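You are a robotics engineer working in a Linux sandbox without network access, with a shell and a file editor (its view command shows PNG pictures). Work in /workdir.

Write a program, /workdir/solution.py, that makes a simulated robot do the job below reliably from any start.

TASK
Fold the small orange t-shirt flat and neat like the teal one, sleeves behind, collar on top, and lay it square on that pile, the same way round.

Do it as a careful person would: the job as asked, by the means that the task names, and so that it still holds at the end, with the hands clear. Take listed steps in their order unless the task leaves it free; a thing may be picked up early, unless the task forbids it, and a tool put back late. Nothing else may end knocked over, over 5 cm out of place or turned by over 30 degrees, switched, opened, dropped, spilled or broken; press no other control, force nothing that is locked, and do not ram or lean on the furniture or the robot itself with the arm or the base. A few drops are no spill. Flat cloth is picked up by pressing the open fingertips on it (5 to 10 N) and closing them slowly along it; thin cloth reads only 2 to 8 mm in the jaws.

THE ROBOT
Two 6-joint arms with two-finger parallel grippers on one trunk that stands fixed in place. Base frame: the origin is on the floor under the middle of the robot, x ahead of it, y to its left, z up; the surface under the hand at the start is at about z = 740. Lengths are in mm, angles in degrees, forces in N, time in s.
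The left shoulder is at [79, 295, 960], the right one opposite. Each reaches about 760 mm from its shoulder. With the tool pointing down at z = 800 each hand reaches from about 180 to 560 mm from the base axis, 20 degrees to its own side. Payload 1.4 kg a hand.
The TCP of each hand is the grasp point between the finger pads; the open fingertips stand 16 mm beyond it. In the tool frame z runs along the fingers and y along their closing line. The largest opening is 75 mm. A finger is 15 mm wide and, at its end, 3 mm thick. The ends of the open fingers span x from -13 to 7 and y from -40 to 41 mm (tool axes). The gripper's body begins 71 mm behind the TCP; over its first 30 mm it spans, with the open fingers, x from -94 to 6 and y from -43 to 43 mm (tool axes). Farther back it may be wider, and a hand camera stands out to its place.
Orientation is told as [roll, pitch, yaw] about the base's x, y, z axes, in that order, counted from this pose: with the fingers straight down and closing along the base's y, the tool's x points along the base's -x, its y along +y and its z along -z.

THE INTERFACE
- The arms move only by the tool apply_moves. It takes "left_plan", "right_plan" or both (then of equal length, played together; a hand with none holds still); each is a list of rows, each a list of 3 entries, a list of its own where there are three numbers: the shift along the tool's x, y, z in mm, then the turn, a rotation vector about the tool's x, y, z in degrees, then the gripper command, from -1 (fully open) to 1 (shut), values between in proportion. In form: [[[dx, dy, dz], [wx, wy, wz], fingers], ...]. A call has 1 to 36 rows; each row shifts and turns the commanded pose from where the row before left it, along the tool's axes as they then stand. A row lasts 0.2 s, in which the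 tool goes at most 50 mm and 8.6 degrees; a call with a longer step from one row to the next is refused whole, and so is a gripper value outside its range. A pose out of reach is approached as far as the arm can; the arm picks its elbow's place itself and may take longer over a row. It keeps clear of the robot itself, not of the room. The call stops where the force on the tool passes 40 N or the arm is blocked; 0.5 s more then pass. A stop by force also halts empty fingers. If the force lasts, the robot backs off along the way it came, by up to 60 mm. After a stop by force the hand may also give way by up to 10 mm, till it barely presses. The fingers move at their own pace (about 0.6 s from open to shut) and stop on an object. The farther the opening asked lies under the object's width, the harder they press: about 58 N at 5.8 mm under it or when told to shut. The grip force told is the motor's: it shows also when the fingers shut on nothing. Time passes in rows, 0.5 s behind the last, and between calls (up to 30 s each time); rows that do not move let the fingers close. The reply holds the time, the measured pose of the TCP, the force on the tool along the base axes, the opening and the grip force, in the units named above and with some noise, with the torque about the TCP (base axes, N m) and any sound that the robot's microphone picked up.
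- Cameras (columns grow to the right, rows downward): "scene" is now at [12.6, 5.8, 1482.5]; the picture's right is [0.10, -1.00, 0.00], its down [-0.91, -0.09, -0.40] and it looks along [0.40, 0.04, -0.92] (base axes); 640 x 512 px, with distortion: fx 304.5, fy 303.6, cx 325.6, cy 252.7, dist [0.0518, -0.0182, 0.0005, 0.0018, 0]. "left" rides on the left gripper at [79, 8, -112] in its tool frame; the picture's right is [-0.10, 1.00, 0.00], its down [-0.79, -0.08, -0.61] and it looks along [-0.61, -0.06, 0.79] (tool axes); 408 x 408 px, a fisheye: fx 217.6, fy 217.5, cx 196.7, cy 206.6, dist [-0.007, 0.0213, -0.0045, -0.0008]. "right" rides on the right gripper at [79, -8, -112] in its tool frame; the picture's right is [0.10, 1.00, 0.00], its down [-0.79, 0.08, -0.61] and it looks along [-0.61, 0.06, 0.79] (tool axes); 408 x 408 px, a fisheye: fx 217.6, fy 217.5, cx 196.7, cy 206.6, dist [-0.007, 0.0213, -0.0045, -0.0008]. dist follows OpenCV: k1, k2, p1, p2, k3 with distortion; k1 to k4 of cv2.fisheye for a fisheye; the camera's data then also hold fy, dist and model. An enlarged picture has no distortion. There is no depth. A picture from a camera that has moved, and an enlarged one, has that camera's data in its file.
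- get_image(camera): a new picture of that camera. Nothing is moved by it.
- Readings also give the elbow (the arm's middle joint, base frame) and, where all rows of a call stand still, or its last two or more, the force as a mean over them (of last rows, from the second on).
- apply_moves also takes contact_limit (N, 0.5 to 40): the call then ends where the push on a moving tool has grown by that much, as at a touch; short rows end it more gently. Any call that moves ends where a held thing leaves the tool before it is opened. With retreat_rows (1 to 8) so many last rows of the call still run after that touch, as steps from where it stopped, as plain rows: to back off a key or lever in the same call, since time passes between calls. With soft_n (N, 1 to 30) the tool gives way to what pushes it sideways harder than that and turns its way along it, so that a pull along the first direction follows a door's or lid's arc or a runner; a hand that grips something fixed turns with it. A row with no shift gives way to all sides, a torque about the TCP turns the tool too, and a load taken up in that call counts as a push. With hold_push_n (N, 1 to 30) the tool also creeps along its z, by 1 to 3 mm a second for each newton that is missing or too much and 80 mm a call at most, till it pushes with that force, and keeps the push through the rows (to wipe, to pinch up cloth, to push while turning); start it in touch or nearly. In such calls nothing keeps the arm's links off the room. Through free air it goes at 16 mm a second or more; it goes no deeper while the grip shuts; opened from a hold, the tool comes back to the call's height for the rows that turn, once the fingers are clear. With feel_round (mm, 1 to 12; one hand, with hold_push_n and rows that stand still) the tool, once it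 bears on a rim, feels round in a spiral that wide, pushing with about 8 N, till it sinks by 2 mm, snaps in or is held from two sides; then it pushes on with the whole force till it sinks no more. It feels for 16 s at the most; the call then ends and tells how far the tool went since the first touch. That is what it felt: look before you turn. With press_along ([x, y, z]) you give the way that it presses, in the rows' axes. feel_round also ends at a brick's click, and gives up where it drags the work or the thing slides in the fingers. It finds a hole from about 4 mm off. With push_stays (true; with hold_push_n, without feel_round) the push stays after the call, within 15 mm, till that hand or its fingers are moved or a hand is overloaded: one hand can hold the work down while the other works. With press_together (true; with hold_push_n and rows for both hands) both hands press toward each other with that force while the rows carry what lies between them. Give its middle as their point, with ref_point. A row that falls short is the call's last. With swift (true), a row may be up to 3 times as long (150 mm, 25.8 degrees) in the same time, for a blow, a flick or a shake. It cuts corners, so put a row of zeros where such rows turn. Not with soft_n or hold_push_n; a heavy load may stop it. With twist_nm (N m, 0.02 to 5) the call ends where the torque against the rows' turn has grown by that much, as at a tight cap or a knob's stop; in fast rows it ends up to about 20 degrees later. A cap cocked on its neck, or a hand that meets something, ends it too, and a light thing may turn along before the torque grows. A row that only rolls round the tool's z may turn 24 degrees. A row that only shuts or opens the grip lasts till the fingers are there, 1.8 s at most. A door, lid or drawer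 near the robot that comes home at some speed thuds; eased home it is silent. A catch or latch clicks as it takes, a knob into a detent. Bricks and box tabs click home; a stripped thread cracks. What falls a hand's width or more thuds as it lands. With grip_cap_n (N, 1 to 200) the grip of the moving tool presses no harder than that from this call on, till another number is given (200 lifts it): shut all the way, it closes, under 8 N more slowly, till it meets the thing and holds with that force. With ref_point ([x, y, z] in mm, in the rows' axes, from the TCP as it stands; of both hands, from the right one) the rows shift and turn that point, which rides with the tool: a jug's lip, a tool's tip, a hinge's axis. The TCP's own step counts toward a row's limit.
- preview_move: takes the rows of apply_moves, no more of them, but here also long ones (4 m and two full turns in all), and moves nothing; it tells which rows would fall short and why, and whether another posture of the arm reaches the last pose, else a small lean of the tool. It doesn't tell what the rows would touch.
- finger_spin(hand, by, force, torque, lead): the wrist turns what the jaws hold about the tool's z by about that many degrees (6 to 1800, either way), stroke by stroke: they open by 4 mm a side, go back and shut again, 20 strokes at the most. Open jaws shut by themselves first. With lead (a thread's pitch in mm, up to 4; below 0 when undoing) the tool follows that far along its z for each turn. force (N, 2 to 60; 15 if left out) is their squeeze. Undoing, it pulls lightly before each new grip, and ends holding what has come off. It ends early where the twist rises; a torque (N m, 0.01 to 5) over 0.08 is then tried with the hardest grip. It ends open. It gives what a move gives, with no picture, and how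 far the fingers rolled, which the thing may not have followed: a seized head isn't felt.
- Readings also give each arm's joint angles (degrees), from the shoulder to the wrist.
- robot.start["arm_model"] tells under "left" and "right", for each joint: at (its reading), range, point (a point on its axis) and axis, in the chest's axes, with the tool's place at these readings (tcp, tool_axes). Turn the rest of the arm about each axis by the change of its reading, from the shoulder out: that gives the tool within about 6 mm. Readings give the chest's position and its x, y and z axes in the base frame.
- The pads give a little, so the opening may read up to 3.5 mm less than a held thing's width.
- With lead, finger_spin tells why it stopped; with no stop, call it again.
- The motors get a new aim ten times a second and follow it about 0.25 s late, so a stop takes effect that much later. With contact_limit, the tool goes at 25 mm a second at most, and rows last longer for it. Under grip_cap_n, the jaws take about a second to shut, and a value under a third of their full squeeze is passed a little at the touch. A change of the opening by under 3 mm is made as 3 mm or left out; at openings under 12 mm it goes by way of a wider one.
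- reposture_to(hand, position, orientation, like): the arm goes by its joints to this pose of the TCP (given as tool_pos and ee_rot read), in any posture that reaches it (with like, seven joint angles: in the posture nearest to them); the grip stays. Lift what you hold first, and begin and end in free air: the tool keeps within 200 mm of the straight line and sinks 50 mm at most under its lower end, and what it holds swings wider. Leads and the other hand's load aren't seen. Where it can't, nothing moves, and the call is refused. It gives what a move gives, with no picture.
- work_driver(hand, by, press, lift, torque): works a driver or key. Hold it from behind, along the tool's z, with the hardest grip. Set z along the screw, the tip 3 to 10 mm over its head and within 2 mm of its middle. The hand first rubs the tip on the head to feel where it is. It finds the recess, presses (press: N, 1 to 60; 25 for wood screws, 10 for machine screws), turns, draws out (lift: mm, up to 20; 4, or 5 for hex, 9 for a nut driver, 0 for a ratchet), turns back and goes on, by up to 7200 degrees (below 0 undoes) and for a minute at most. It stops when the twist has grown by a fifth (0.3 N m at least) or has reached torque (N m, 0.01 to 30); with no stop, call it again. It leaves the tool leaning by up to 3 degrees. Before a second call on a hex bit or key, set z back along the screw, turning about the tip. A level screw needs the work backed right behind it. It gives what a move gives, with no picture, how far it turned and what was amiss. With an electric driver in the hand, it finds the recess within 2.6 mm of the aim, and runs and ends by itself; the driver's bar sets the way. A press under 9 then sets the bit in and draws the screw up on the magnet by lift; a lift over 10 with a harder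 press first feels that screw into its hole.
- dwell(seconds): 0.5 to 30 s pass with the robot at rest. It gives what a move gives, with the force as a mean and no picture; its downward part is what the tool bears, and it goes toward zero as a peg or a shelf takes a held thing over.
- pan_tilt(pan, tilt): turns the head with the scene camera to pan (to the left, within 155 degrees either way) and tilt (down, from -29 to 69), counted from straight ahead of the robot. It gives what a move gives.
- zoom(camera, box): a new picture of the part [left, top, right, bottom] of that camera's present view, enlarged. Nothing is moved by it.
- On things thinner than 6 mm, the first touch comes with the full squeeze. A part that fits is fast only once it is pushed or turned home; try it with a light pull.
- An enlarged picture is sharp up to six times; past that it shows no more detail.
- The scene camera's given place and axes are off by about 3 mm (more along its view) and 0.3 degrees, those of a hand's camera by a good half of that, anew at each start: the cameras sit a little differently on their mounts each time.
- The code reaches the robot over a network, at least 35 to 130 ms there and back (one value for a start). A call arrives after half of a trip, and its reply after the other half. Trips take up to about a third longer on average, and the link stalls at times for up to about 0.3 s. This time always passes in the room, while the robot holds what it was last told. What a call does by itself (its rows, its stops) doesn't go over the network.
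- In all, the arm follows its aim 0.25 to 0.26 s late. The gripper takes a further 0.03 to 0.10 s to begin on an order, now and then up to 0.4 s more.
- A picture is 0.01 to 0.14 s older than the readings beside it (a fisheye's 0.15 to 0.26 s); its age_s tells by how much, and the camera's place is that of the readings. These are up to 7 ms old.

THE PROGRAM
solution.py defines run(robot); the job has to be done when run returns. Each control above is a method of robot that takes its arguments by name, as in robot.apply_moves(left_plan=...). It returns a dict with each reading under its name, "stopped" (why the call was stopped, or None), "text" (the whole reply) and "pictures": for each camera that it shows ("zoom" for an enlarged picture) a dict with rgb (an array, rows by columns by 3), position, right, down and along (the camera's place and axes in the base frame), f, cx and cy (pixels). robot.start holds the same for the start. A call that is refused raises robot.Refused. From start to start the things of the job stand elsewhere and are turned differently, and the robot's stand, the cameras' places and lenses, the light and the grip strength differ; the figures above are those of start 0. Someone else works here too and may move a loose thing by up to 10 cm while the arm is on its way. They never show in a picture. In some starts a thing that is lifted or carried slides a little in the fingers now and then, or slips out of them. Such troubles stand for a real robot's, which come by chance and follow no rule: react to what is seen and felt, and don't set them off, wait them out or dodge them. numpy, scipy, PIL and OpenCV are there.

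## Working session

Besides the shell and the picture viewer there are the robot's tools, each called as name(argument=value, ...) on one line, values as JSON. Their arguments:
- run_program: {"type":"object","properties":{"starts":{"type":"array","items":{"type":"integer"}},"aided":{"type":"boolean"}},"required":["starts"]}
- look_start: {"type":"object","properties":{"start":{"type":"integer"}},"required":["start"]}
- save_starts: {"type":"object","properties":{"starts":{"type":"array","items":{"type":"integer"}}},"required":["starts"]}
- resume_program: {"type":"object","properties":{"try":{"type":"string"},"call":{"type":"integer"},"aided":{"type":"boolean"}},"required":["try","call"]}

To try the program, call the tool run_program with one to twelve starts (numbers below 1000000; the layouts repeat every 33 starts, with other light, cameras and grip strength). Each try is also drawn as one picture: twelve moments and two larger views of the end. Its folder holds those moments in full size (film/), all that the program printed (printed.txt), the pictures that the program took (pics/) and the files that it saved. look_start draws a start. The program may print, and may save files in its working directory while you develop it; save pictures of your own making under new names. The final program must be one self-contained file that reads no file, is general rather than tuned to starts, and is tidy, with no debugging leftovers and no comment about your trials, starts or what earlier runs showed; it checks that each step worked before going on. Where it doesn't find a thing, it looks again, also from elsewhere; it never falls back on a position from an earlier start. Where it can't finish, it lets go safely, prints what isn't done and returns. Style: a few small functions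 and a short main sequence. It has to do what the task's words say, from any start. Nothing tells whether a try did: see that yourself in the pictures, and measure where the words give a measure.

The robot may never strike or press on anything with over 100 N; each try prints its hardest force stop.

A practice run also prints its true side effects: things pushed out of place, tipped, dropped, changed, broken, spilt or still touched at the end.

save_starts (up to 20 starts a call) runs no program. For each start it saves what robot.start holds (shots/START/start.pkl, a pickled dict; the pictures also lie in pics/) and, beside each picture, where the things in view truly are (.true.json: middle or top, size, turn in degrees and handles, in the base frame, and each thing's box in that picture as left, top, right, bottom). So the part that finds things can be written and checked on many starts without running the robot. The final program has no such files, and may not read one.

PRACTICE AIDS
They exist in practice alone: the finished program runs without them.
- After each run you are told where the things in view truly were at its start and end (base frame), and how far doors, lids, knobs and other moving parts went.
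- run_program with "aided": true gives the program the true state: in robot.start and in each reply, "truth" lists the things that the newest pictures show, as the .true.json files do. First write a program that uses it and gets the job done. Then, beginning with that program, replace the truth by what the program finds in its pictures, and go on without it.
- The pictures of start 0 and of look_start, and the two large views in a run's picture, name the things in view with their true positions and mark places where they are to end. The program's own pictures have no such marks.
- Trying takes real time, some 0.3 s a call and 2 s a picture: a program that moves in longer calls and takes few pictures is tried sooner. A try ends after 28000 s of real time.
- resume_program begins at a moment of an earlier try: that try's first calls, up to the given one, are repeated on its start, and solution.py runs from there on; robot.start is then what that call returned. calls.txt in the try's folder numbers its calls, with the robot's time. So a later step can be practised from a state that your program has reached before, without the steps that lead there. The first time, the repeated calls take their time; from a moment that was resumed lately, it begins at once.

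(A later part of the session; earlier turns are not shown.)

View /workdir/dev/a.png

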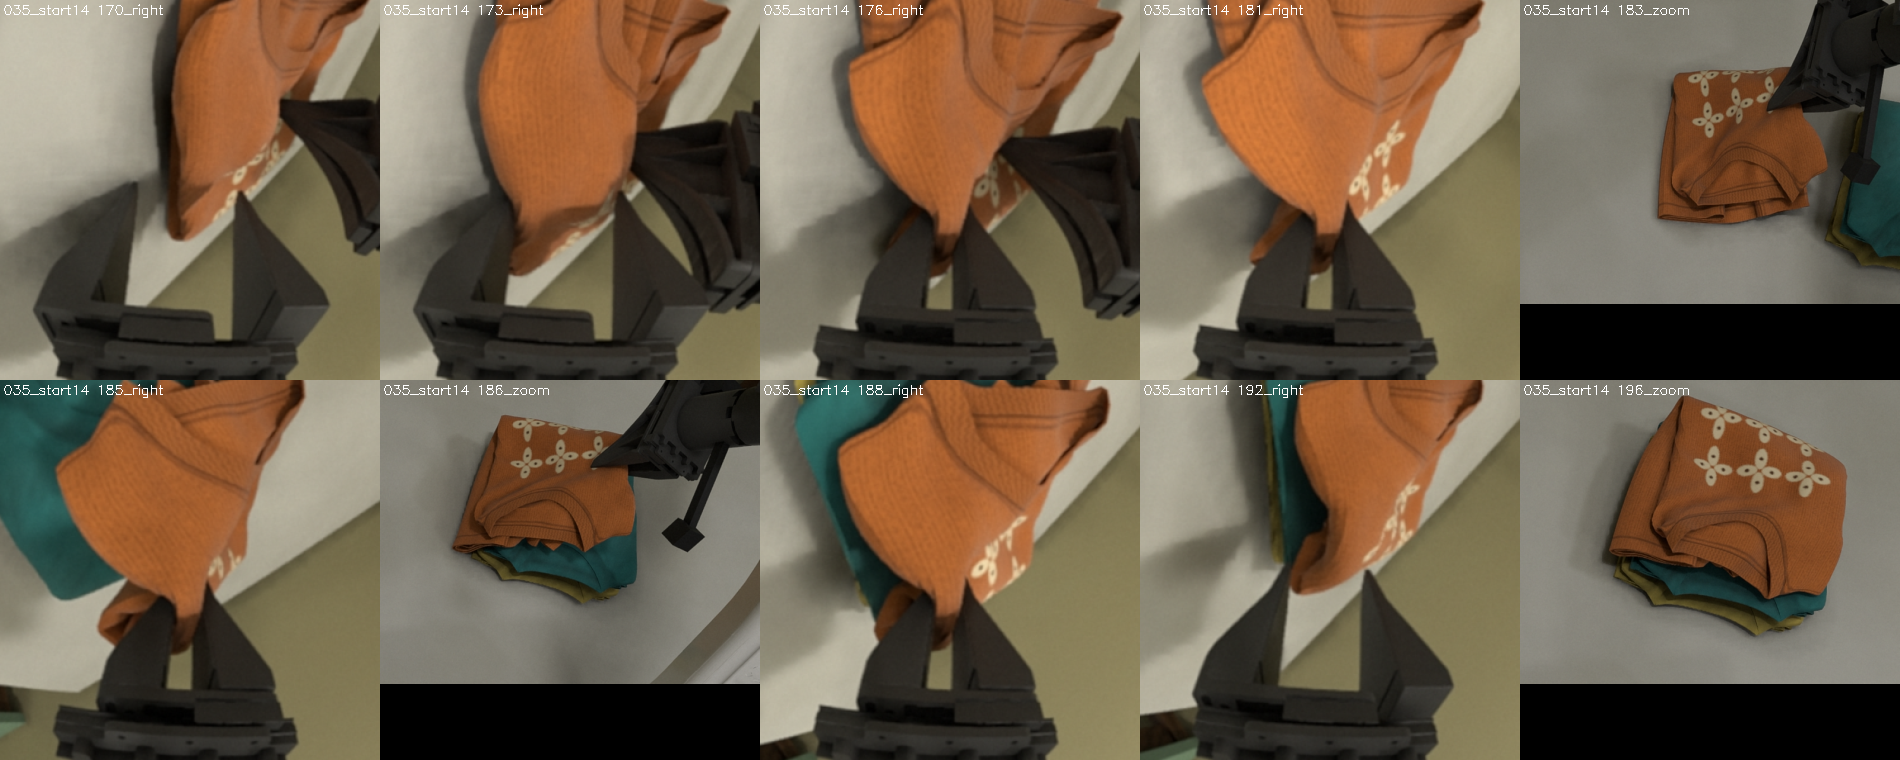

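```bash
cd /workdir; ls; ls dev; wc -l dev/*.py; cat dev/core.py
```

```text
__pycache__
dev
pics
runs
shots
solution.py
start0
a.png
b.png
core.py
dbg.py
e1.py
e2.py
e3.py
e4.py
exp.py
exp_collar.py
exp_drag.py
exp_fold.py
exp_t1.py
exp_tow.py
keys.py
lib0.py
lib1.py
lib2.py
log.py
log.txt
m1.py
mk.sh
mont.py
ov.py
ov0.png
ov1.png
ov2.png
piles.json
piles_all.json
sel.py
show.py
steps.py
steps_old.py
t1.py
t2.py
t3.py
t4.py
t5.py
t6.py
tops.py
tv.png
tv.py
util.py
var.py
   311 dev/core.py
    44 dev/dbg.py
    78 dev/e1.py
    65 dev/e2.py
    32 dev/e3.py
    30 dev/e4.py
   152 dev/exp.py
   115 dev/exp_collar.py
    63 dev/exp_drag.py
   116 dev/exp_fold.py
    72 dev/exp_t1.py
   152 dev/exp_tow.py
     4 dev/keys.py
    35 dev/lib0.py
   107 dev/lib1.py
    42 dev/lib2.py
     4 dev/log.py
    20 dev/m1.py
    19 dev/mont.py
    15 dev/ov.py
    17 dev/sel.py
    18 dev/show.py
   294 dev/steps.py
   225 dev/steps_old.py
    10 dev/t1.py
    21 dev/t2.py
    15 dev/t3.py
    13 dev/t4.py
    13 dev/t5.py
    50 dev/t6.py
    26 dev/tops.py
    15 dev/tv.py
     8 dev/util.py
     1 dev/var.py
  2202 total
import cv2
import numpy as np
from scipy.interpolate import CubicHermiteSpline
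from scipy.spatial import cKDTree
from scipy.spatial.transform import Rotation

HANDS = ("left", "right")
SHOULDER = {"left": np.array([60.0, 300.0, 960.0]), "right": np.array([60.0, -300.0, 960.0])}
TABLE = 740.0
UP = np.array([0.0, 0.0, 1.0])
DOWN = np.diag([-1.0, 1.0, -1.0])
TIP = 16.0
PILE_HEIGHT = 42.0

# Half of the shirt's outline: (distance from the hem, distance from the middle line).
PATTERN = [(0, 166), (263, 166), (247, 204), (337, 259), (400, 165), (440, 67), (450, 54), (439, 30), (435, 0)]
LENGTH = 450.0
BALANCE = 105.0
TRAIL = 155.0


class Trouble(Exception):
    """A step did not work and cannot be mended."""


# ---------------------------------------------------------------- geometry

def unit(deg):
    return np.array([np.cos(np.radians(deg)), np.sin(np.radians(deg)), 0.0])


def heading(vec):
    return np.degrees(np.arctan2(vec[1], vec[0]))


def wrap(deg):
    return (deg + 180) % 360 - 180


def turn(axis, deg):
    return Rotation.from_rotvec(np.asarray(axis, float) * np.radians(deg)).as_matrix()


def tool(yaw, pitch=0.0, roll=0.0):
    """Tool axes; pitch points the fingers along the heading yaw, roll to the left of it."""
    return turn(UP, yaw) @ turn([1, 0, 0], roll) @ turn([0, 1, 0], -pitch) @ DOWN


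class Frame:
    """Axes on the table: s runs toward a garment's collar, v to the left of that."""

    def __init__(self, origin, angle):
        self.origin, self.angle = np.array([origin[0], origin[1], TABLE]), angle
        self.s, self.v = unit(angle), unit(angle + 90)

    def at(self, s, v, z=0.0):
        return self.origin + np.multiply(s, self.s) + v * self.v + z * UP

    def local(self, points):
        d = np.asarray(points)[..., :2] - self.origin[:2]
        return np.stack([d @ self.s[:2], d @ self.v[:2]], -1)


def joints(hand, tip, axes):
    """Stretch (mm) of the arm and its joint angles for a fingertip pose."""
    x, z = axes[:, 0], axes[:, 2]
    wrist = tip - 182.4 * z - 43.7 * x - SHOULDER[hand]
    out, side = unit(heading(wrist)), unit(heading(wrist) + 90)
    pitch = np.arctan2(z @ out, -z[2])
    r, h = wrist @ out - 20 - 74 * np.sin(pitch), wrist[2] + 74 * np.cos(pitch)
    bend = np.arccos(np.clip((r * r + h * h - 264.0 ** 2 - 252.3 ** 2) / (2 * 264.0 * 252.3), -1, 1))
    upper = np.arctan2(r, h) - np.arctan2(252.3 * np.sin(bend), 264.0 + 252.3 * np.cos(bend))
    elbow = bend + np.radians(13.8)
    rest = -out * np.cos(pitch) - UP * np.sin(pitch)
    spin = np.arctan2(np.cross(x, rest) @ z, rest @ x)
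    return np.hypot(r, h), np.degrees([upper, elbow, np.pi - pitch - upper - elbow, np.arcsin(z @ side), spin])


def margin(hand, tip, axes):
    """How far a pose lies inside the arm's limits; negative when it is out of reach."""
    stretch, q = joints(hand, tip, axes)
    return min((510 - stretch) / 2, *(np.array([118, 172, 88, 88, 118]) - np.abs(q)))


def lean(hand, tip, axes, about=None):
    """The axes, leaned outward (about a given line, if any) as little as is needed to reach the point."""
    side = unit(heading(tip - SHOULDER[hand]) - 90)
    about = side if about is None else about * np.sign(about @ side)
    return max((turn(about, a) @ axes for a in range(0, 71, 2)), key=lambda o: min(margin(hand, tip, o), 4))


# ---------------------------------------------------------------- seeing

def project(pic, points):
    d = np.asarray(points, float) - pic["position"]
    depth = np.maximum(d @ pic["along"], 1.0)
    x, y = d @ pic["right"] / depth, d @ pic["down"] / depth
    k = pic.get("dist")
    if pic.get("model") == "fisheye":
        r = np.hypot(x, y) + 1e-9
        t = np.arctan(r)
        scale = t * (1 + k[0] * t ** 2 + k[1] * t ** 4 + k[2] * t ** 6 + k[3] * t ** 8) / r
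        x, y = x * scale, y * scale
    elif k is not None:
        r2 = np.minimum(x * x + y * y, 3.0)
        scale = 1 + k[0] * r2 + k[1] * r2 ** 2 + k[4] * r2 ** 3
        x, y = (x * scale + 2 * k[2] * x * y + k[3] * (r2 + 2 * x * x),
                y * scale + k[2] * (r2 + 2 * y * y) + 2 * k[3] * x * y)
    return np.stack([pic["f"] * x + pic["cx"], pic.get("fy", pic["f"]) * y + pic["cy"]], -1)


def top_view(pic, centre, half, height, step=1.0):
    """The picture as seen from above on a level plane; rows run along x, columns along y."""
    offsets = np.arange(-half, half + step / 2, step)
    x, y = np.meshgrid(centre[0] + offsets, centre[1] + offsets, indexing="ij")
    uv = project(pic, np.dstack([x, y, np.full_like(x, TABLE + height)])).astype(np.float32)
    rgb = cv2.GaussianBlur(pic["rgb"].astype(np.float32), (0, 0), 0.7)
    pale = rgb.min(2)
    white = rgb[pale >= np.percentile(pale, 90)].mean(0)
    return cv2.remap(rgb * (200 / white), uv[..., 0], uv[..., 1], cv2.INTER_LINEAR)


def colour_mask(rgb, colour):
    r, g, b = np.moveaxis(rgb, -1, 0)
    if colour == "orange":
        return ((r - g) > 0.15 * (r + g) + 2) & ((r - b) > 0.25 * (r + b))
    return ((g - r) > 0.2 * (r + g) + 2) & (b > 0.7 * g)


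def outline(pic, colour, centre, half, height, step=1.0):
    """Outline (base x, y) of the largest patch of that colour, or None."""
    mask = colour_mask(top_view(pic, centre, half, height, step), colour).astype(np.uint8)
    mask = cv2.morphologyEx(mask, cv2.MORPH_OPEN, np.ones((3, 3), np.uint8))
    mask = cv2.morphologyEx(mask, cv2.MORPH_CLOSE, np.ones((5, 5), np.uint8))
    found = max(cv2.findContours(mask, cv2.RETR_EXTERNAL, cv2.CHAIN_APPROX_NONE)[0], key=cv2.contourArea, default=None)
    if found is None or cv2.contourArea(found) * step ** 2 < 3000:
        return None
    return found[:, 0, ::-1] * step - half + np.asarray(centre[:2], float)


def pattern(v_low=-300.0, v_high=300.0, s_low=0.0):
    """Points along the outline that the shirt has when it is folded at these lines."""
    half = np.array([(0, 0)] + PATTERN, float)
    corners = np.vstack([half, half[-2::-1] * [1, -1]])
    mask = np.zeros((480, 600), np.uint8)
    cv2.fillPoly(mask, [np.int32(corners[:, ::-1] + [300, 10])], 1)
    mask[:, :int(300 + v_low)] = mask[:, int(301 + v_high):] = mask[:int(10 + s_low)] = 0
    return cv2.findContours(mask, cv2.RETR_EXTERNAL, cv2.CHAIN_APPROX_NONE)[0][0][:, 0, ::-1] - [10.0, 300.0]


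def fit(model, points, angles):
    """The frame that lays the model outline best on the points, and the mean gap left."""
    tree, points, results = cKDTree(model), points[::3], []
    for angle in angles:
        frame = Frame(points.mean(0) - turn(UP, angle)[:2, :2] @ model.mean(0), angle)
        for _ in range(40):
            gap, nearest = tree.query(frame.local(points))
            weight = 1 / (1 + (gap / 8) ** 2)
            a, b = (p - np.average(p, 0, weight) for p in (model[nearest], points))
            angle = np.degrees(np.arctan2(weight @ (a[:, 0] * b[:, 1] - a[:, 1] * b[:, 0]), weight @ (a * b).sum(1)))
            frame = Frame(np.average(points - model[nearest] @ turn(UP, angle)[:2, :2].T, 0, weight), angle)
        results.append((frame, gap.mean()))
    return min(results, key=lambda r: r[1])


def edge(local, axis, sign, low, high):
    """Offset and slope of the outline's outermost side along that axis, between low and high on the other."""
    other = local[:, 1 - axis]
    spots = [x for x in np.arange(low, high + 1, 6.0) if np.any(np.abs(other - x) < 3)]
    if len(spots) < 4:
        raise Trouble("an edge of the cloth is not where it should be")
    reach = [sign * np.max(sign * local[np.abs(other - x) < 3, axis]) for x in spots]
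    return np.poly1d(np.polyfit(spots, reach, 1))


# ---------------------------------------------------------------- moving

class Arms:
    """Moves the fingertips through absolute poses and keeps track of what was commanded."""

    PARK = {"left": (np.array([270.0, 440.0, 980.0]), tool(25)), "right": (np.array([130.0, -600.0, 980.0]), tool(-70))}

    def __init__(self, robot):
        self.robot, self.reply = robot, robot.start
        self.aim = {h: self.pose(h) for h in HANDS}
        self.opening = {h: self.width(h) if self.width(h) > 30 or self.reply[h + "_gripper_force"] < 5 else 0.0 for h in HANDS}
        self.scene = None

    def pose(self, hand):
        axes = Rotation.from_euler("xyz", self.reply[hand + "_ee_rot"], degrees=True).as_matrix() @ DOWN
        return np.array(self.reply[hand + "_tool_pos"]) + TIP * axes[:, 2], axes

    def width(self, hand):
        return self.reply[hand + "_grip_width"]

    def rows(self, hand, count, tip, axes, opening=None):
        start, now = self.aim[hand]
        spin = Rotation.from_matrix(now.T @ axes).as_rotvec() / count
        self.opening[hand] = self.opening[hand] if opening is None else opening
        grip, rows = float(np.clip(1 - self.opening[hand] / 37.5, -1, 1)), []
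        for _ in range(count):
            then = now @ Rotation.from_rotvec(spin).as_matrix()
            shift = (tip - start) / count - TIP * (then[:, 2] - now[:, 2])
            rows.append([(now.T @ shift).tolist(), np.degrees(spin).tolist(), grip])
            now = then
        self.aim[hand] = (np.array(tip, float), axes)
        return rows

    def move(self, paths, step=45.0, **options):
        """paths: for each hand a list of (fingertip, axes[, opening]). False if the move was stopped."""
        plans = {h: [] for h in paths}
        for goals in zip(*paths.values()):
            count = 1
            for hand, (tip, axes, *_) in zip(paths, goals):
                swing = np.degrees(Rotation.from_matrix(self.aim[hand][1].T @ axes).magnitude())
                count = max(count, int(np.ceil(max(np.linalg.norm(tip - self.aim[hand][0]) / step, swing / 8.4))))
            for hand, goal in zip(paths, goals):
                plans[hand] += self.rows(hand, count, *goal)
        for i in range(0, max(map(len, plans.values())), 36):
            self.reply = self.robot.apply_moves(**{h + "_plan": p[i:i + 36] for h, p in plans.items()}, **options)
            if self.reply["stopped"] or "out of reach" in self.reply["text"]:
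                self.aim.update({h: self.pose(h) for h in paths})
                return False
        return True

    def shift(self, shifts, step=45.0, **options):
        return self.move({h: [(self.aim[h][0] + d, self.aim[h][1])] for h, d in shifts.items()}, step, **options)

    def grip(self, hands, opening):
        """Opens or shuts the jaws and waits for them."""
        self.move({h: [(*self.aim[h], opening)] * (1 if opening else 2) for h in hands}, grip_cap_n=CFG["cap"])

    def press(self, hands, firm=1.0):
        """Lowers the fingertips onto the work till the soft joints have given way by a set amount."""
        self.shift({h: UP * (TABLE - 2 - self.aim[h][0][2]) for h in hands}, step=12)
        for _ in range(2):
            give = {h: firm * (6 + np.linalg.norm((self.aim[h][0] - SHOULDER[h])[:2]) / 40) for h in hands}
            more = {h: give[h] - (self.pose(h)[0][2] - self.aim[h][0][2]) for h in hands}
            if max(more.values()) < 3:
                break
            self.shift({h: -UP * max(more[h], 0) for h in hands}, step=12)

    def rise(self, hands, height=100.0):
        goals = {h: np.append(self.aim[h][0][:2], TABLE + height) for h in hands}
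        self.move({h: [(p, lean(h, p, self.aim[h][1]))] for h, p in goals.items()}, step=30)

    def swing(self, goals, opening=None):
        """Takes the hands through free air to the poses, each on a curve round its own shoulder."""
        paths = {}
        for hand, (tip, axes) in goals.items():
            (a, start), base = self.aim[hand], SHOULDER[hand]
            polar = np.array([[np.linalg.norm((p - base)[:2]), heading(p - base), p[2] - base[2]] for p in (a, tip)])
            spin = Rotation.from_matrix((turn(UP, -polar[0, 1]) @ start).T @ turn(UP, -polar[1, 1]) @ axes).as_rotvec()
            paths[hand] = []
            for t in (0.25, 0.5, 0.75, 1.0):
                r, bearing, z = polar[0] + t * (polar[1] - polar[0])
                p = base + r * unit(bearing) + z * UP
                o = turn(UP, bearing - polar[0, 1]) @ start @ Rotation.from_rotvec(t * spin).as_matrix()
                paths[hand].append((p, lean(hand, p, o), opening[hand] if isinstance(opening, dict) else opening))
        return self.move(paths)

    def approach(self, poses, opening, height):
        """Brings the fingertips from above to that height over the poses."""
        self.swing({h: (p + 100 * UP, axes) for h, (p, axes) in poses.items()}, opening)
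        self.move({h: [(p + height * UP, lean(h, p + height * UP, axes, axes[:, 1]))] for h, (p, axes) in poses.items()})

    def park(self, hands=HANDS):
        self.swing({h: self.PARK[h] for h in hands})
        self.aim.update({h: self.pose(h) for h in hands if np.linalg.norm(self.pose(h)[0] - self.aim[h][0]) > 15})

    def picture(self, camera):
        return self.robot.get_image(camera=camera)["pictures"][camera]

    def close_up(self, centre, half):
        self.scene = self.scene or self.picture("scene")
        uv = project(self.scene, [[centre[0] + i, centre[1] + j, TABLE] for i in (-half, half) for j in (-half, half)])
        box = np.clip([uv.min(0), uv.max(0)], 0, np.array(self.scene["rgb"].shape[1::-1]) - 1)
        return self.robot.zoom(camera="scene", box=[int(x) for x in box.ravel()])["pictures"]["zoom"]


def find(arms, colour, height):
    """Outline of the garment of that colour: a look at the whole table, then a close one."""
    for pan in (None, 20, -35, -5):
        if pan is not None:
            arms.robot.pan_tilt(pan=pan, tilt=62)
        arms.scene = arms.picture("scene")
        rough = outline(arms.scene, colour, (500, -100), 750, height, step=4.0)
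        if rough is not None:
            centre, half = (rough.max(0) + rough.min(0)) / 2, np.ceil(np.ptp(rough, axis=0).max() / 2 + 30)
            fine = outline(arms.close_up(centre, half), colour, centre, half, height)
            if fine is not None:
                return fine
    raise Trouble(f"the {colour} shirt is not in view")


def hand_offset(arms, hand, points, spot):
    """How far the hand, standing on the cloth, is from the spot, judged by the outline in its own picture."""
    half, reach = 45, 35
    tip = arms.pose(hand)[0]
    view = top_view(arms.picture(hand), tip, half, tip[2] - TABLE)
    cloth, level = colour_mask(view, "orange"), view.mean(2)
    bare = ~cloth & (level > 75)
    seen = cloth.astype(np.float32) - bare
    expected = -np.ones((2 * (half + reach) + 1,) * 2, np.float32)
    cv2.fillPoly(expected, [np.int32(np.round(points - spot[:2] + half + reach))[:, ::-1]], 1)
    score = cv2.matchTemplate(expected, seen, cv2.TM_CCORR) / max(np.abs(seen).sum(), 1)
    offsets = reach - np.indices(score.shape)
    best = np.unravel_index(np.argmax(score - 2e-5 * (offsets ** 2).sum(0)), score.shape)
    if score[best] < 0.8 or min(cloth.mean(), bare.mean()) < 0.04:
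        return None
    return np.append(offsets[:, best[0], best[1]], 0.0)
```

```bash
cd /workdir; cat dev/steps.py; cat dev/dbg.py; cat dev/var.py; cat dev/mk.sh
```

```text
# ---------------------------------------------------------------- handling the cloth

def slide(arms, frame, goal, spots, points, spread=0.0, low=(-np.inf, -np.inf), apart=0.0):
    """Presses both closed hands on the cloth and slides it from one frame to the other, keeping it above low."""
    swing = wrap(goal.angle - frame.angle)
    middle = np.mean(list(spots.values()), 0)
    start, end = frame.at(*middle), goal.at(*middle)
    shares = np.linspace(0, 1, int(max(abs(swing) / 7, np.linalg.norm(end - start) / 25, 2)) + 2)
    centres = [start + t * (end - start) for t in shares]
    for t, centre in zip(shares[1:], centres[1:]):
        centre[:2] = np.maximum(centre[:2], low - ((points - start[:2]) @ turn(UP, swing * t)[:2, :2].T).min(0))
    paths = {}
    for hand, spot in spots.items():
        arm = frame.at(*spot) - start
        tips = [c + turn(UP, swing * t) @ arm * (1 + spread * min(4 * t, 1) / np.linalg.norm(arm)) for c, t in zip(centres, shares)]
        yaw = heading(-arm) if apart else heading(tips[len(tips) // 2] - SHOULDER[hand]) - swing / 2
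        paths[hand] = [(p, lean(hand, p, tool(yaw + swing * t, apart))) for p, t in zip(tips, shares)]
    arms.approach({h: p[0] for h, p in paths.items()}, 0, 35)
    arms.press(HANDS, firm=0.7)
    arms.move({h: [(np.append(p[:2], arms.aim[h][0][2]), axes) for p, axes in path[1:]] for h, path in paths.items()})
    lag = {h: (arms.aim[h][0] - arms.pose(h)[0]) * [1, 1, 0] for h in HANDS}
    arms.shift(lag, step=20)
    arms.shift({h: 30 * UP - lag[h] for h in HANDS}, step=20)
    arms.rise(HANDS)
    arms.park()


def pinch(arms, poses, points, opening, height):
    """Pinches up the cloth at the poses; gives each hand's aiming offset, or None if it holds nothing."""
    arms.approach(poses, opening, height + 14)
    aims = {h: 2 * p - arms.pose(h)[0] for h, (p, _) in poses.items()}
    hands = list(poses)
    for last in (False, False, True):
        arms.move({h: [(np.append(aims[h][:2], TABLE + height + 14), arms.aim[h][1])] for h in hands})
        arms.press(hands)
        misses = {h: hand_offset(arms, h, points, poses[h][0]) for h in hands}
        DBG("pressed %s" % {h: m if m is None else m[:2].tolist() for h, m in misses.items()})
        hands = [h for h, m in misses.items() if m is not None and np.linalg.norm(m) > 3.5]
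        if last or not hands:
            break
        aims.update({h: arms.aim[h][0] + misses[h] for h in hands})
        arms.shift({h: UP * (TABLE + height + 14 - arms.aim[h][0][2]) for h in hands})
    offsets = {h: (arms.pose(h)[0] - p) * [1, 1, 0] for h, (p, _) in poses.items()}
    arms.grip(poses, 0)
    arms.shift({h: UP * (TABLE + 18 - arms.aim[h][0][2]) for h in poses})
    DBG("lifted")
    if min(arms.width(h) for h in poses) < 1.0:
        arms.grip(poses, opening)
        return None
    return offsets


def arc(start, end, rise, count=12):
    """Points on a flattened half circle from start to end."""
    return [start + (end - start) * (1 - np.cos(t)) / 2 + UP * (rise * np.sin(t) + 8 * (t < 2))
            for t in np.linspace(0, np.pi, count + 1)[1:]]


def fold_side(arms, frame, points, side, line):
    """Folds one side with its sleeve over at the line (v as a function of s), a hand at each end."""
    opening = CFG["opening"]
    inset = CFG["inset"] + opening / 2
    local = frame.local(points)
    seam = side * edge(local, 1, side, 15, 90)(14)
    hem = edge(local, 0, -1, *sorted((side * 110, side * 155)))(side * 150)
    depth = np.max(side * local[:, 1]) - CFG["cuff"]
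    span = local[side * local[:, 1] > depth, 0]
    spots = {"right": (hem + 14, seam - inset), "left": ((span.min() + span.max()) / 2, depth - opening / 2)}
    poses, paths = {}, {}
    for hand, (s, v) in spots.items():
        fold = side * line(s)
        height = CFG["z"] + (4 if side < 0 and hand == "left" else 0)
        start, end = frame.at(s, side * v), frame.at(s, side * (2 * (fold + CFG["slack"]) - v + opening / 2), height)
        tips = arc(start, end, 0.7 * (v - opening / 2 - fold))
        axes = max((tool(frame.angle + a) for a in (0, 180)), key=lambda o: min(margin(hand, p, o) for p in [start] + tips))
        poses[hand], paths[hand] = (start + 3 * axes[:, 0], axes), [(p + 3 * axes[:, 0], axes) for p in tips]
    offsets = pinch(arms, poses, points, opening, 4)
    if offsets is not None:
        arms.move({h: [(p + offsets[h], lean(h, p + offsets[h], axes, frame.s)) for p, axes in path] for h, path in paths.items()})
        arms.grip(HANDS, CFG["release"])
        ends = {h: arms.aim[h][0] - side * frame.v * d for h, d in (("left", CFG["sweep"]), ("right", CFG["sweep_r"]))}
        arms.move({h: [(p, lean(h, p, arms.aim[h][1], frame.s))] for h, p in ends.items()}, step=15)
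        DBG("swept")
    arms.rise(HANDS)
    arms.park()
    return offsets is not None


def fold_collar(arms, frame, points):
    """Takes the strip by its shoulders and folds the collar half over onto the hem half."""
    V = CFG["collar"]
    opening, slant = V["opening"], V["slant"]
    local = frame.local(points)
    hem = edge(local, 0, -1, -70, 70)(0)
    line = (hem + LENGTH - 20) / 2
    poses, paths, wipes = {}, {}, {}
    for hand, side in (("left", 1), ("right", -1)):
        corner = np.array([V["s"], edge(local, 1, side, 330, 410)(415) - side * V["inset"]])
        out = unit(side * slant)[:2]
        middle, inner = corner - out * opening / 2, corner - out * opening
        start, end = frame.at(*middle), frame.at(2 * line - inner[0] + V["short"], inner[1] + side * V["taut"], V["z"])
        path = []
        for t, p in zip(np.linspace(0, 1, 21), [start] + arc(start, end, V["rise"] * (inner[0] - line), 20)):
            yaw = frame.angle - side * (90 - np.interp(t, [0, 0.5, 1], [slant, 0, -V["end"]]))
            towards = frame.angle - side * np.interp(t, [0, 0.4], [90 - slant, 90])
            axes = turn(unit(towards - 90), V["lean"]) @ tool(yaw)
            axes = lean(hand, p, axes, None if t else axes[:, 1])
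            path.append((p + 3 * axes[:, 0], axes))
        poses[hand], paths[hand] = path[0], path[1:]
        wipes[hand] = -V["wipe"] * unit(frame.angle - side * V["wdir"]) - V["dip"] * UP
    offsets = pinch(arms, poses, points, opening, 7)
    if offsets is not None:
        arms.move({h: [(p + offsets[h] * max(0, 1 - i / 10), o) for i, (p, o) in enumerate(path)] for h, path in paths.items()})
        DBG("over", cams=HANDS, zoom=frame.at(110, 0), half=170)
        arms.grip(HANDS, 14)
        ends = {h: arms.aim[h][0] + wipes[h] for h in HANDS}
        arms.move({h: [(p, lean(h, p, arms.aim[h][1]))] for h, p in ends.items()}, step=15)
    arms.rise(HANDS)
    arms.park()
    return offsets is not None


def rectangle(points, angle):
    """Frame at the middle of the smallest rectangle round the points, its s nearest to the angle, and its size."""
    turned = cv2.minAreaRect(points.astype(np.float32))[2]
    frame = Frame((0, 0), angle + (turned - angle + 45) % 90 - 45)
    local = frame.local(points)
    return Frame(frame.at(*(local.max(0) + local.min(0)) / 2), frame.angle), np.ptp(local, axis=0)


def packet(points, angle):
    """Frame at the packet's point of balance along its length, and half its width."""
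    box, size = rectangle(points, angle)
    local = box.local(points)
    s = size[0] / 2 - BALANCE
    left, right = (edge(local, 1, k, -50, size[0] / 2 - 30) for k in (1, -1))
    slope = np.degrees(np.arctan((left[1] + right[1]) / 2))
    return Frame(box.at(s, (left(s) + right(s)) / 2), box.angle + slope), (left(s) - right(s)) / 2


def tow_path(start, goal, count=14):
    """Frames through which a packet passes that trails behind its right edge, and how sharply it turns."""
    t = np.linspace(0, 1, count + 1)
    ends = [start.at(0, TRAIL - 70), goal.at(0, TRAIL - 70 + CFG["tow"]["back"])]
    span = np.linalg.norm(ends[1] - ends[0])
    curve = CubicHermiteSpline([0, 1], ends, [-span * start.v, -span * goal.v])
    angles = [heading(d) + 90 for d in curve(t, 1)]
    frames = [Frame(p - (TRAIL - 70) * unit(a + 90), a) for p, a in zip(curve(t), angles)]
    return frames, np.abs(np.diff(angles)) * count / span


def scoop_axes(angle, tilt):
    return tool(angle, CFG["tow"]["skew"], tilt)


def runway(here, pile):
    """A place within both hands' reach from which the packet can be towed onto the pile in a gentle curve."""
    def cost(frame):
        if (np.linalg.norm(frame.origin - SHOULDER["left"]) > 630 or pile.local(frame.at([[-110], [110]], -90))[:, 1].min() < 225
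                or margin("right", frame.at(0, -115, 25), scoop_axes(frame.angle, 48)) < 3):
            return np.inf
        bends = tow_path(frame, pile)[1]
        moved = np.linalg.norm(frame.origin - here.origin) + 3 * abs(frame.angle - here.angle)
        return (bends * np.linspace(0.5, 1, len(bends))).max() + moved / 4000 + 0.08 * (frame is not here)
    places = [Frame((x, y), a) for x in range(350, 571, 30) for y in range(-150, 151, 30) for a in range(-24, 19, 6)]
    return min([here] + places, key=cost)


def scoop(arms, frame, half):
    """Rests a finger of the right hand on the table, pushes the packet's edge over it with the left, and grips."""
    V = CFG["tow"]
    if V["mode"] == "pinch":
        opening = V["jaw"]
        axes = scoop_axes(frame.angle, V["roll"])
        spot = frame.at(0, opening / 2 - V["out"] - half, 5) + 3 * axes[:, 0]
        arms.approach({"right": (spot, axes)}, opening, 30)
        arms.shift({"right": (spot - arms.pose("right")[0]) * [1, 1, 0]})
        arms.press(["right"])
        DBG("down", cams=["right"])
        arms.grip(["right"], 0)
        DBG("shut", cams=["right"])
        return frame
    opening, gap = V['jaw'], 10
    axes = scoop_axes(frame.angle, 48)
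    at = lambda z: frame.at(0, -gap - half, z) + (opening / 2 + 3) * axes[:, 1] + 3 * axes[:, 0]
    hold = frame.at(0, V["hold"])
    steady = lean("left", hold, tool(frame.angle - 90, 20))
    arms.approach({"left": (hold, steady), "right": (at(-15), axes)}, {"left": 0, "right": opening}, 40)
    arms.move({"left": [(hold, steady)], "right": [(at(-14), axes)]}, step=8)
    arms.press(["left"], 0.7)
    DBG("down", cams=["right"])
    push = gap + V["depth"] - (arms.pose("right")[0] - at(0)) @ frame.v
    p = arms.aim["left"][0] - (push + 4) * frame.v
    arms.move({"left": [(p, lean("left", p, steady))]}, step=8)
    DBG("under", cams=["right"])
    arms.shift({"right": arms.pose("right")[0] - arms.aim["right"][0]})
    arms.grip(["right"], 0)
    DBG("shut", cams=["right"])
    arms.rise(["left"])
    arms.park(["left"])
    return Frame(frame.at(0, -push), frame.angle)


def tow(arms, start, half, pile):
    """Draws the packet by its raised edge onto the pile and lays the edge down."""
    V = CFG["tow"]
    def pose(frame, v, z, most):
        tip = frame.at(0, v, z)
        return tip, max((scoop_axes(frame.angle, t) for t in range(most, -41, -2)), key=lambda o: min(margin("right", tip, o), 4))
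    edge_v, path = V["depth"] - half, []
    for i, frame in enumerate(tow_path(start, pile)[0][1:]):
        over = 95 - pile.local(frame.at(0, edge_v))[1]
        path.append(pose(frame, edge_v, min(65 + 25 * i, np.interp(over, [-20, 70], [V["high"], V["top"]])), max(V["tilt"], V["first"] - 6 * i)))
    arms.move({"right": [pose(start, edge_v, 50, V["first"])]}, step=20)
    DBG("raised", cams=["right"])
    arms.move({"right": path[:7]}, step=20)
    DBG("tow", zoom=path[6][0] + 70 * pile.v, half=200)
    arms.move({"right": path[7:]}, step=20)
    DBG("top", zoom=pile.origin, half=200, cams=["right"])
    down = [pose(pile, edge_v + V["back"] - (V["back"] + V["over"]) * np.sin(t * np.pi / 2), V["top"] + t * (V["low"] - V["top"]), round(V["tilt"] + t * (V["flat"] - V["tilt"]))) for t in (0.25, 0.5, 0.75, 1)]
    down.append(pose(pile, edge_v + V["rest"], V["low"], V["flat"]))
    arms.move({"right": down}, step=20)
    DBG("end", cams=["right"])
    arms.grip(["right"], V["open"])
    arms.move({"right": [pose(pile, edge_v + V["rest"] - V["wipe"], V["low"] + V["up"], V["flat"])]}, step=10)
    DBG("free", cams=["right"])
    arms.rise(["right"], 160)
    arms.park()


def report(frame, points, tag):
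    local = frame.local(points)
    a = (250, 400) if local[:, 0].min() > 100 else (20, 240)
    print(tag, "frame", frame.origin[:2].round(), round(frame.angle, 1), "v+", edge(local, 1, 1, *a)(a).round(), "v-", edge(local, 1, -1, *a)(a).round(), "ext", local.min(0).round(), local.max(0).round())


def look_pile(arms):
    pile, size = rectangle(find(arms, "teal", 32), 0)
    print("pile", pile.origin.round(), round(pile.angle, 1), size.round())
    return Frame(pile.at(size[0] / 2 - BALANCE, 0), pile.angle)


def run(robot):
    arms = Arms(robot)
    SETUP(arms)
    robot.pan_tilt(pan=-5, tilt=62)
    half, stage = CFG["half"], CFG["stage"]
    if stage: arms.rise(HANDS, 220)
    arms.park()
    pile_y = find(arms, "teal", 36)[:, 1].max()
    if stage <= 0:
        points = find(arms, "orange", 3)
        frame, gap = fit(pattern(), points, range(0, 360, 30))
        y_hem = max(-175, pile_y + 50)
        goal = Frame((495, y_hem), 90)
        swing = wrap(goal.angle - frame.angle)
        d = CFG["radius"] * unit(90 - swing / 2 - frame.angle)[:2]
        slide(arms, frame, goal, {"left": (CFG["mid"], 0) + d, "right": (CFG["mid"], 0) - d}, points, CFG["spread"], (-np.inf, pile_y + 30))
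        points = find(arms, "orange", 3)
        frame, gap = fit(pattern(), points, [goal.angle]); print("gap", gap); report(frame, points, "turned")
        if not fold_side(arms, frame, points, 1, lambda s: half): return
        points = find(arms, "orange", 4)
        frame, gap = fit(pattern(v_high=half), points, [90]); report(frame, points, "near")
        slide(arms, frame, Frame((330, y_hem), 90), {"left": (340, CFG["sv"]), "right": (70, CFG["sv"])}, points)
        points = find(arms, "orange", 4)
        frame, gap = fit(pattern(v_high=half), points, [90]); report(frame, points, "slid")
        near = edge(frame.local(points), 1, 1, 20, 400)
        if not fold_side(arms, frame, points, -1, near - 2 * half): return
    if stage <= 1:
        points = find(arms, "orange", 7)
        frame, gap = fit(pattern(-half, half), points, [90]); report(frame, points, "strip")
        slide(arms, frame, Frame((220, max(10, pile_y + 225)), -3), {"left": (380, 0), "right": (50, 0)}, points, 2, (215, pile_y + 30))
    if stage <= 2:
        points = find(arms, "orange", 7)
        frame, gap = fit(pattern(-half, half), points, [0]); report(frame, points, "radial")
        if not fold_collar(arms, frame, points): return
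    pile = look_pile(arms)
    points = find(arms, "orange", 14)
    frame, width = packet(points, 0)
    print("packet", frame.origin.round(), round(frame.angle, 1), round(width), rectangle(points, 0)[1].round())
    if CFG["stop"]: return
    goal = runway(frame, pile)
    if goal is not frame:
        print("runway", goal.origin, goal.angle)
        slide(arms, frame, goal, {"left": (30, 55), "right": (30, -55)}, points, 2, apart=34)
        points = find(arms, "orange", 14)
        frame, width = packet(points, goal.angle)
        print("packet", frame.origin.round(), round(frame.angle, 1), round(width), rectangle(points, 0)[1].round())
    frame = scoop(arms, frame, width)
    tow(arms, frame, width, pile)
    points = find(arms, "orange", PILE_HEIGHT + 18)
    frame, width = packet(points, pile.angle)
    print("final", pile.local(frame.origin).round(), round(frame.angle - pile.angle, 1), round(width), pile.local(points).min(0).round(), pile.local(points).max(0).round())

# ---- development hooks
import time, builtins, re
_log = open("log.txt", "w")
def print(*a, **k):
    builtins.print(*a, file=_log, flush=True, **k)
_T0 = time.time()
_A = []
CFG = dict(opening=33, inset=9, cuff=16, slack=7, half=88, cap=30, sweep=60, sweep_r=25, sv=30, z=14, release=14, radius=140, mid=245, spread=4, stage=0, stop=0,
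           collar=dict(opening=30, slant=40, s=423, inset=3, short=24, taut=7, z=26, lean=34, wipe=40, end=20, wdir=35, dip=0, rise=0.75),
           tow=dict(mode='feed', hold=10, first=44, jaw=48, out=10, roll=14, skew=25, sink=4, tilt=30, flat=46, depth=25, high=90, top=135, back=50, over=0, rest=0, low=62, open=30, wipe=45, up=5))
def SETUP(arms):
    _A.append(arms)
    import os, re
    v = VAR.get("run%d" % int(re.findall(r"(\d+)_start", os.getcwd())[-1]), VAR.get(int(re.findall(r"start(\d+)", os.getcwd())[-1]), {}))
    print(v)
    for k, x in v.items():
        if isinstance(x, dict): CFG[k].update(x)
        else: CFG[k] = x
def DBG(tag, cams=(), zoom=None, half=280):
    A = _A[0]; r = A.reply
    s = "%s t=%.0f/%.0f" % (tag, r["t"], time.time() - _T0)
    for h in HANDS:
        p, R = A.pose(h)
        if np.linalg.norm(p - A.PARK[h][0]) < 30: continue
        s += " | %s %s e%s F%s w%s" % (h[0], np.round(p).astype(int), np.round(p - A.aim[h][0]).astype(int), np.round(r[h + "_wrist_force"]).astype(int), r[h + "_grip_width"])
    print(s)
    for h in cams: A.picture(h)
    if zoom is not None: A.close_up(zoom, half)
_move = Arms.move
def _checked(self, paths, *a, **k):
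    for h, path in paths.items():
        m = [margin(h, g[0], g[1]) for g in path]
        if min(m) < 0:
            g = path[int(np.argmin(m))]
            print("  !! margin", h, np.round(g[0]), np.round(joints(h, *g[:2])[0]), np.round(joints(h, *g[:2])[1]))
    ok = _move(self, paths, *a, **k)
    if not ok: print("  stopped:", str(self.reply["stopped"])[:120], [l[:200] for l in self.reply["text"].split("\n") if "out of reach" in l])
    else:
        for h in paths:
            e = self.pose(h)[0] - self.aim[h][0]
            if np.linalg.norm(e) > 36: print("  !! off", h, np.round(self.aim[h][0]), np.round(e), repr([l for l in self.reply["text"].split("\n") if not re.match(r"(left_|right_|t:|chest|head)", l)])[:260])
    return ok
Arms.move = _checked
VAR = {"run35": dict(stage=3, tow=dict(jaw=55, depth=42, hold=15, open=40, wipe=50, up=22, top=125))}
cd /workdir; cat dev/core.py dev/steps.py dev/var.py dev/dbg.py $@ > solution.py; python3 -m py_compile solution.py; date
```

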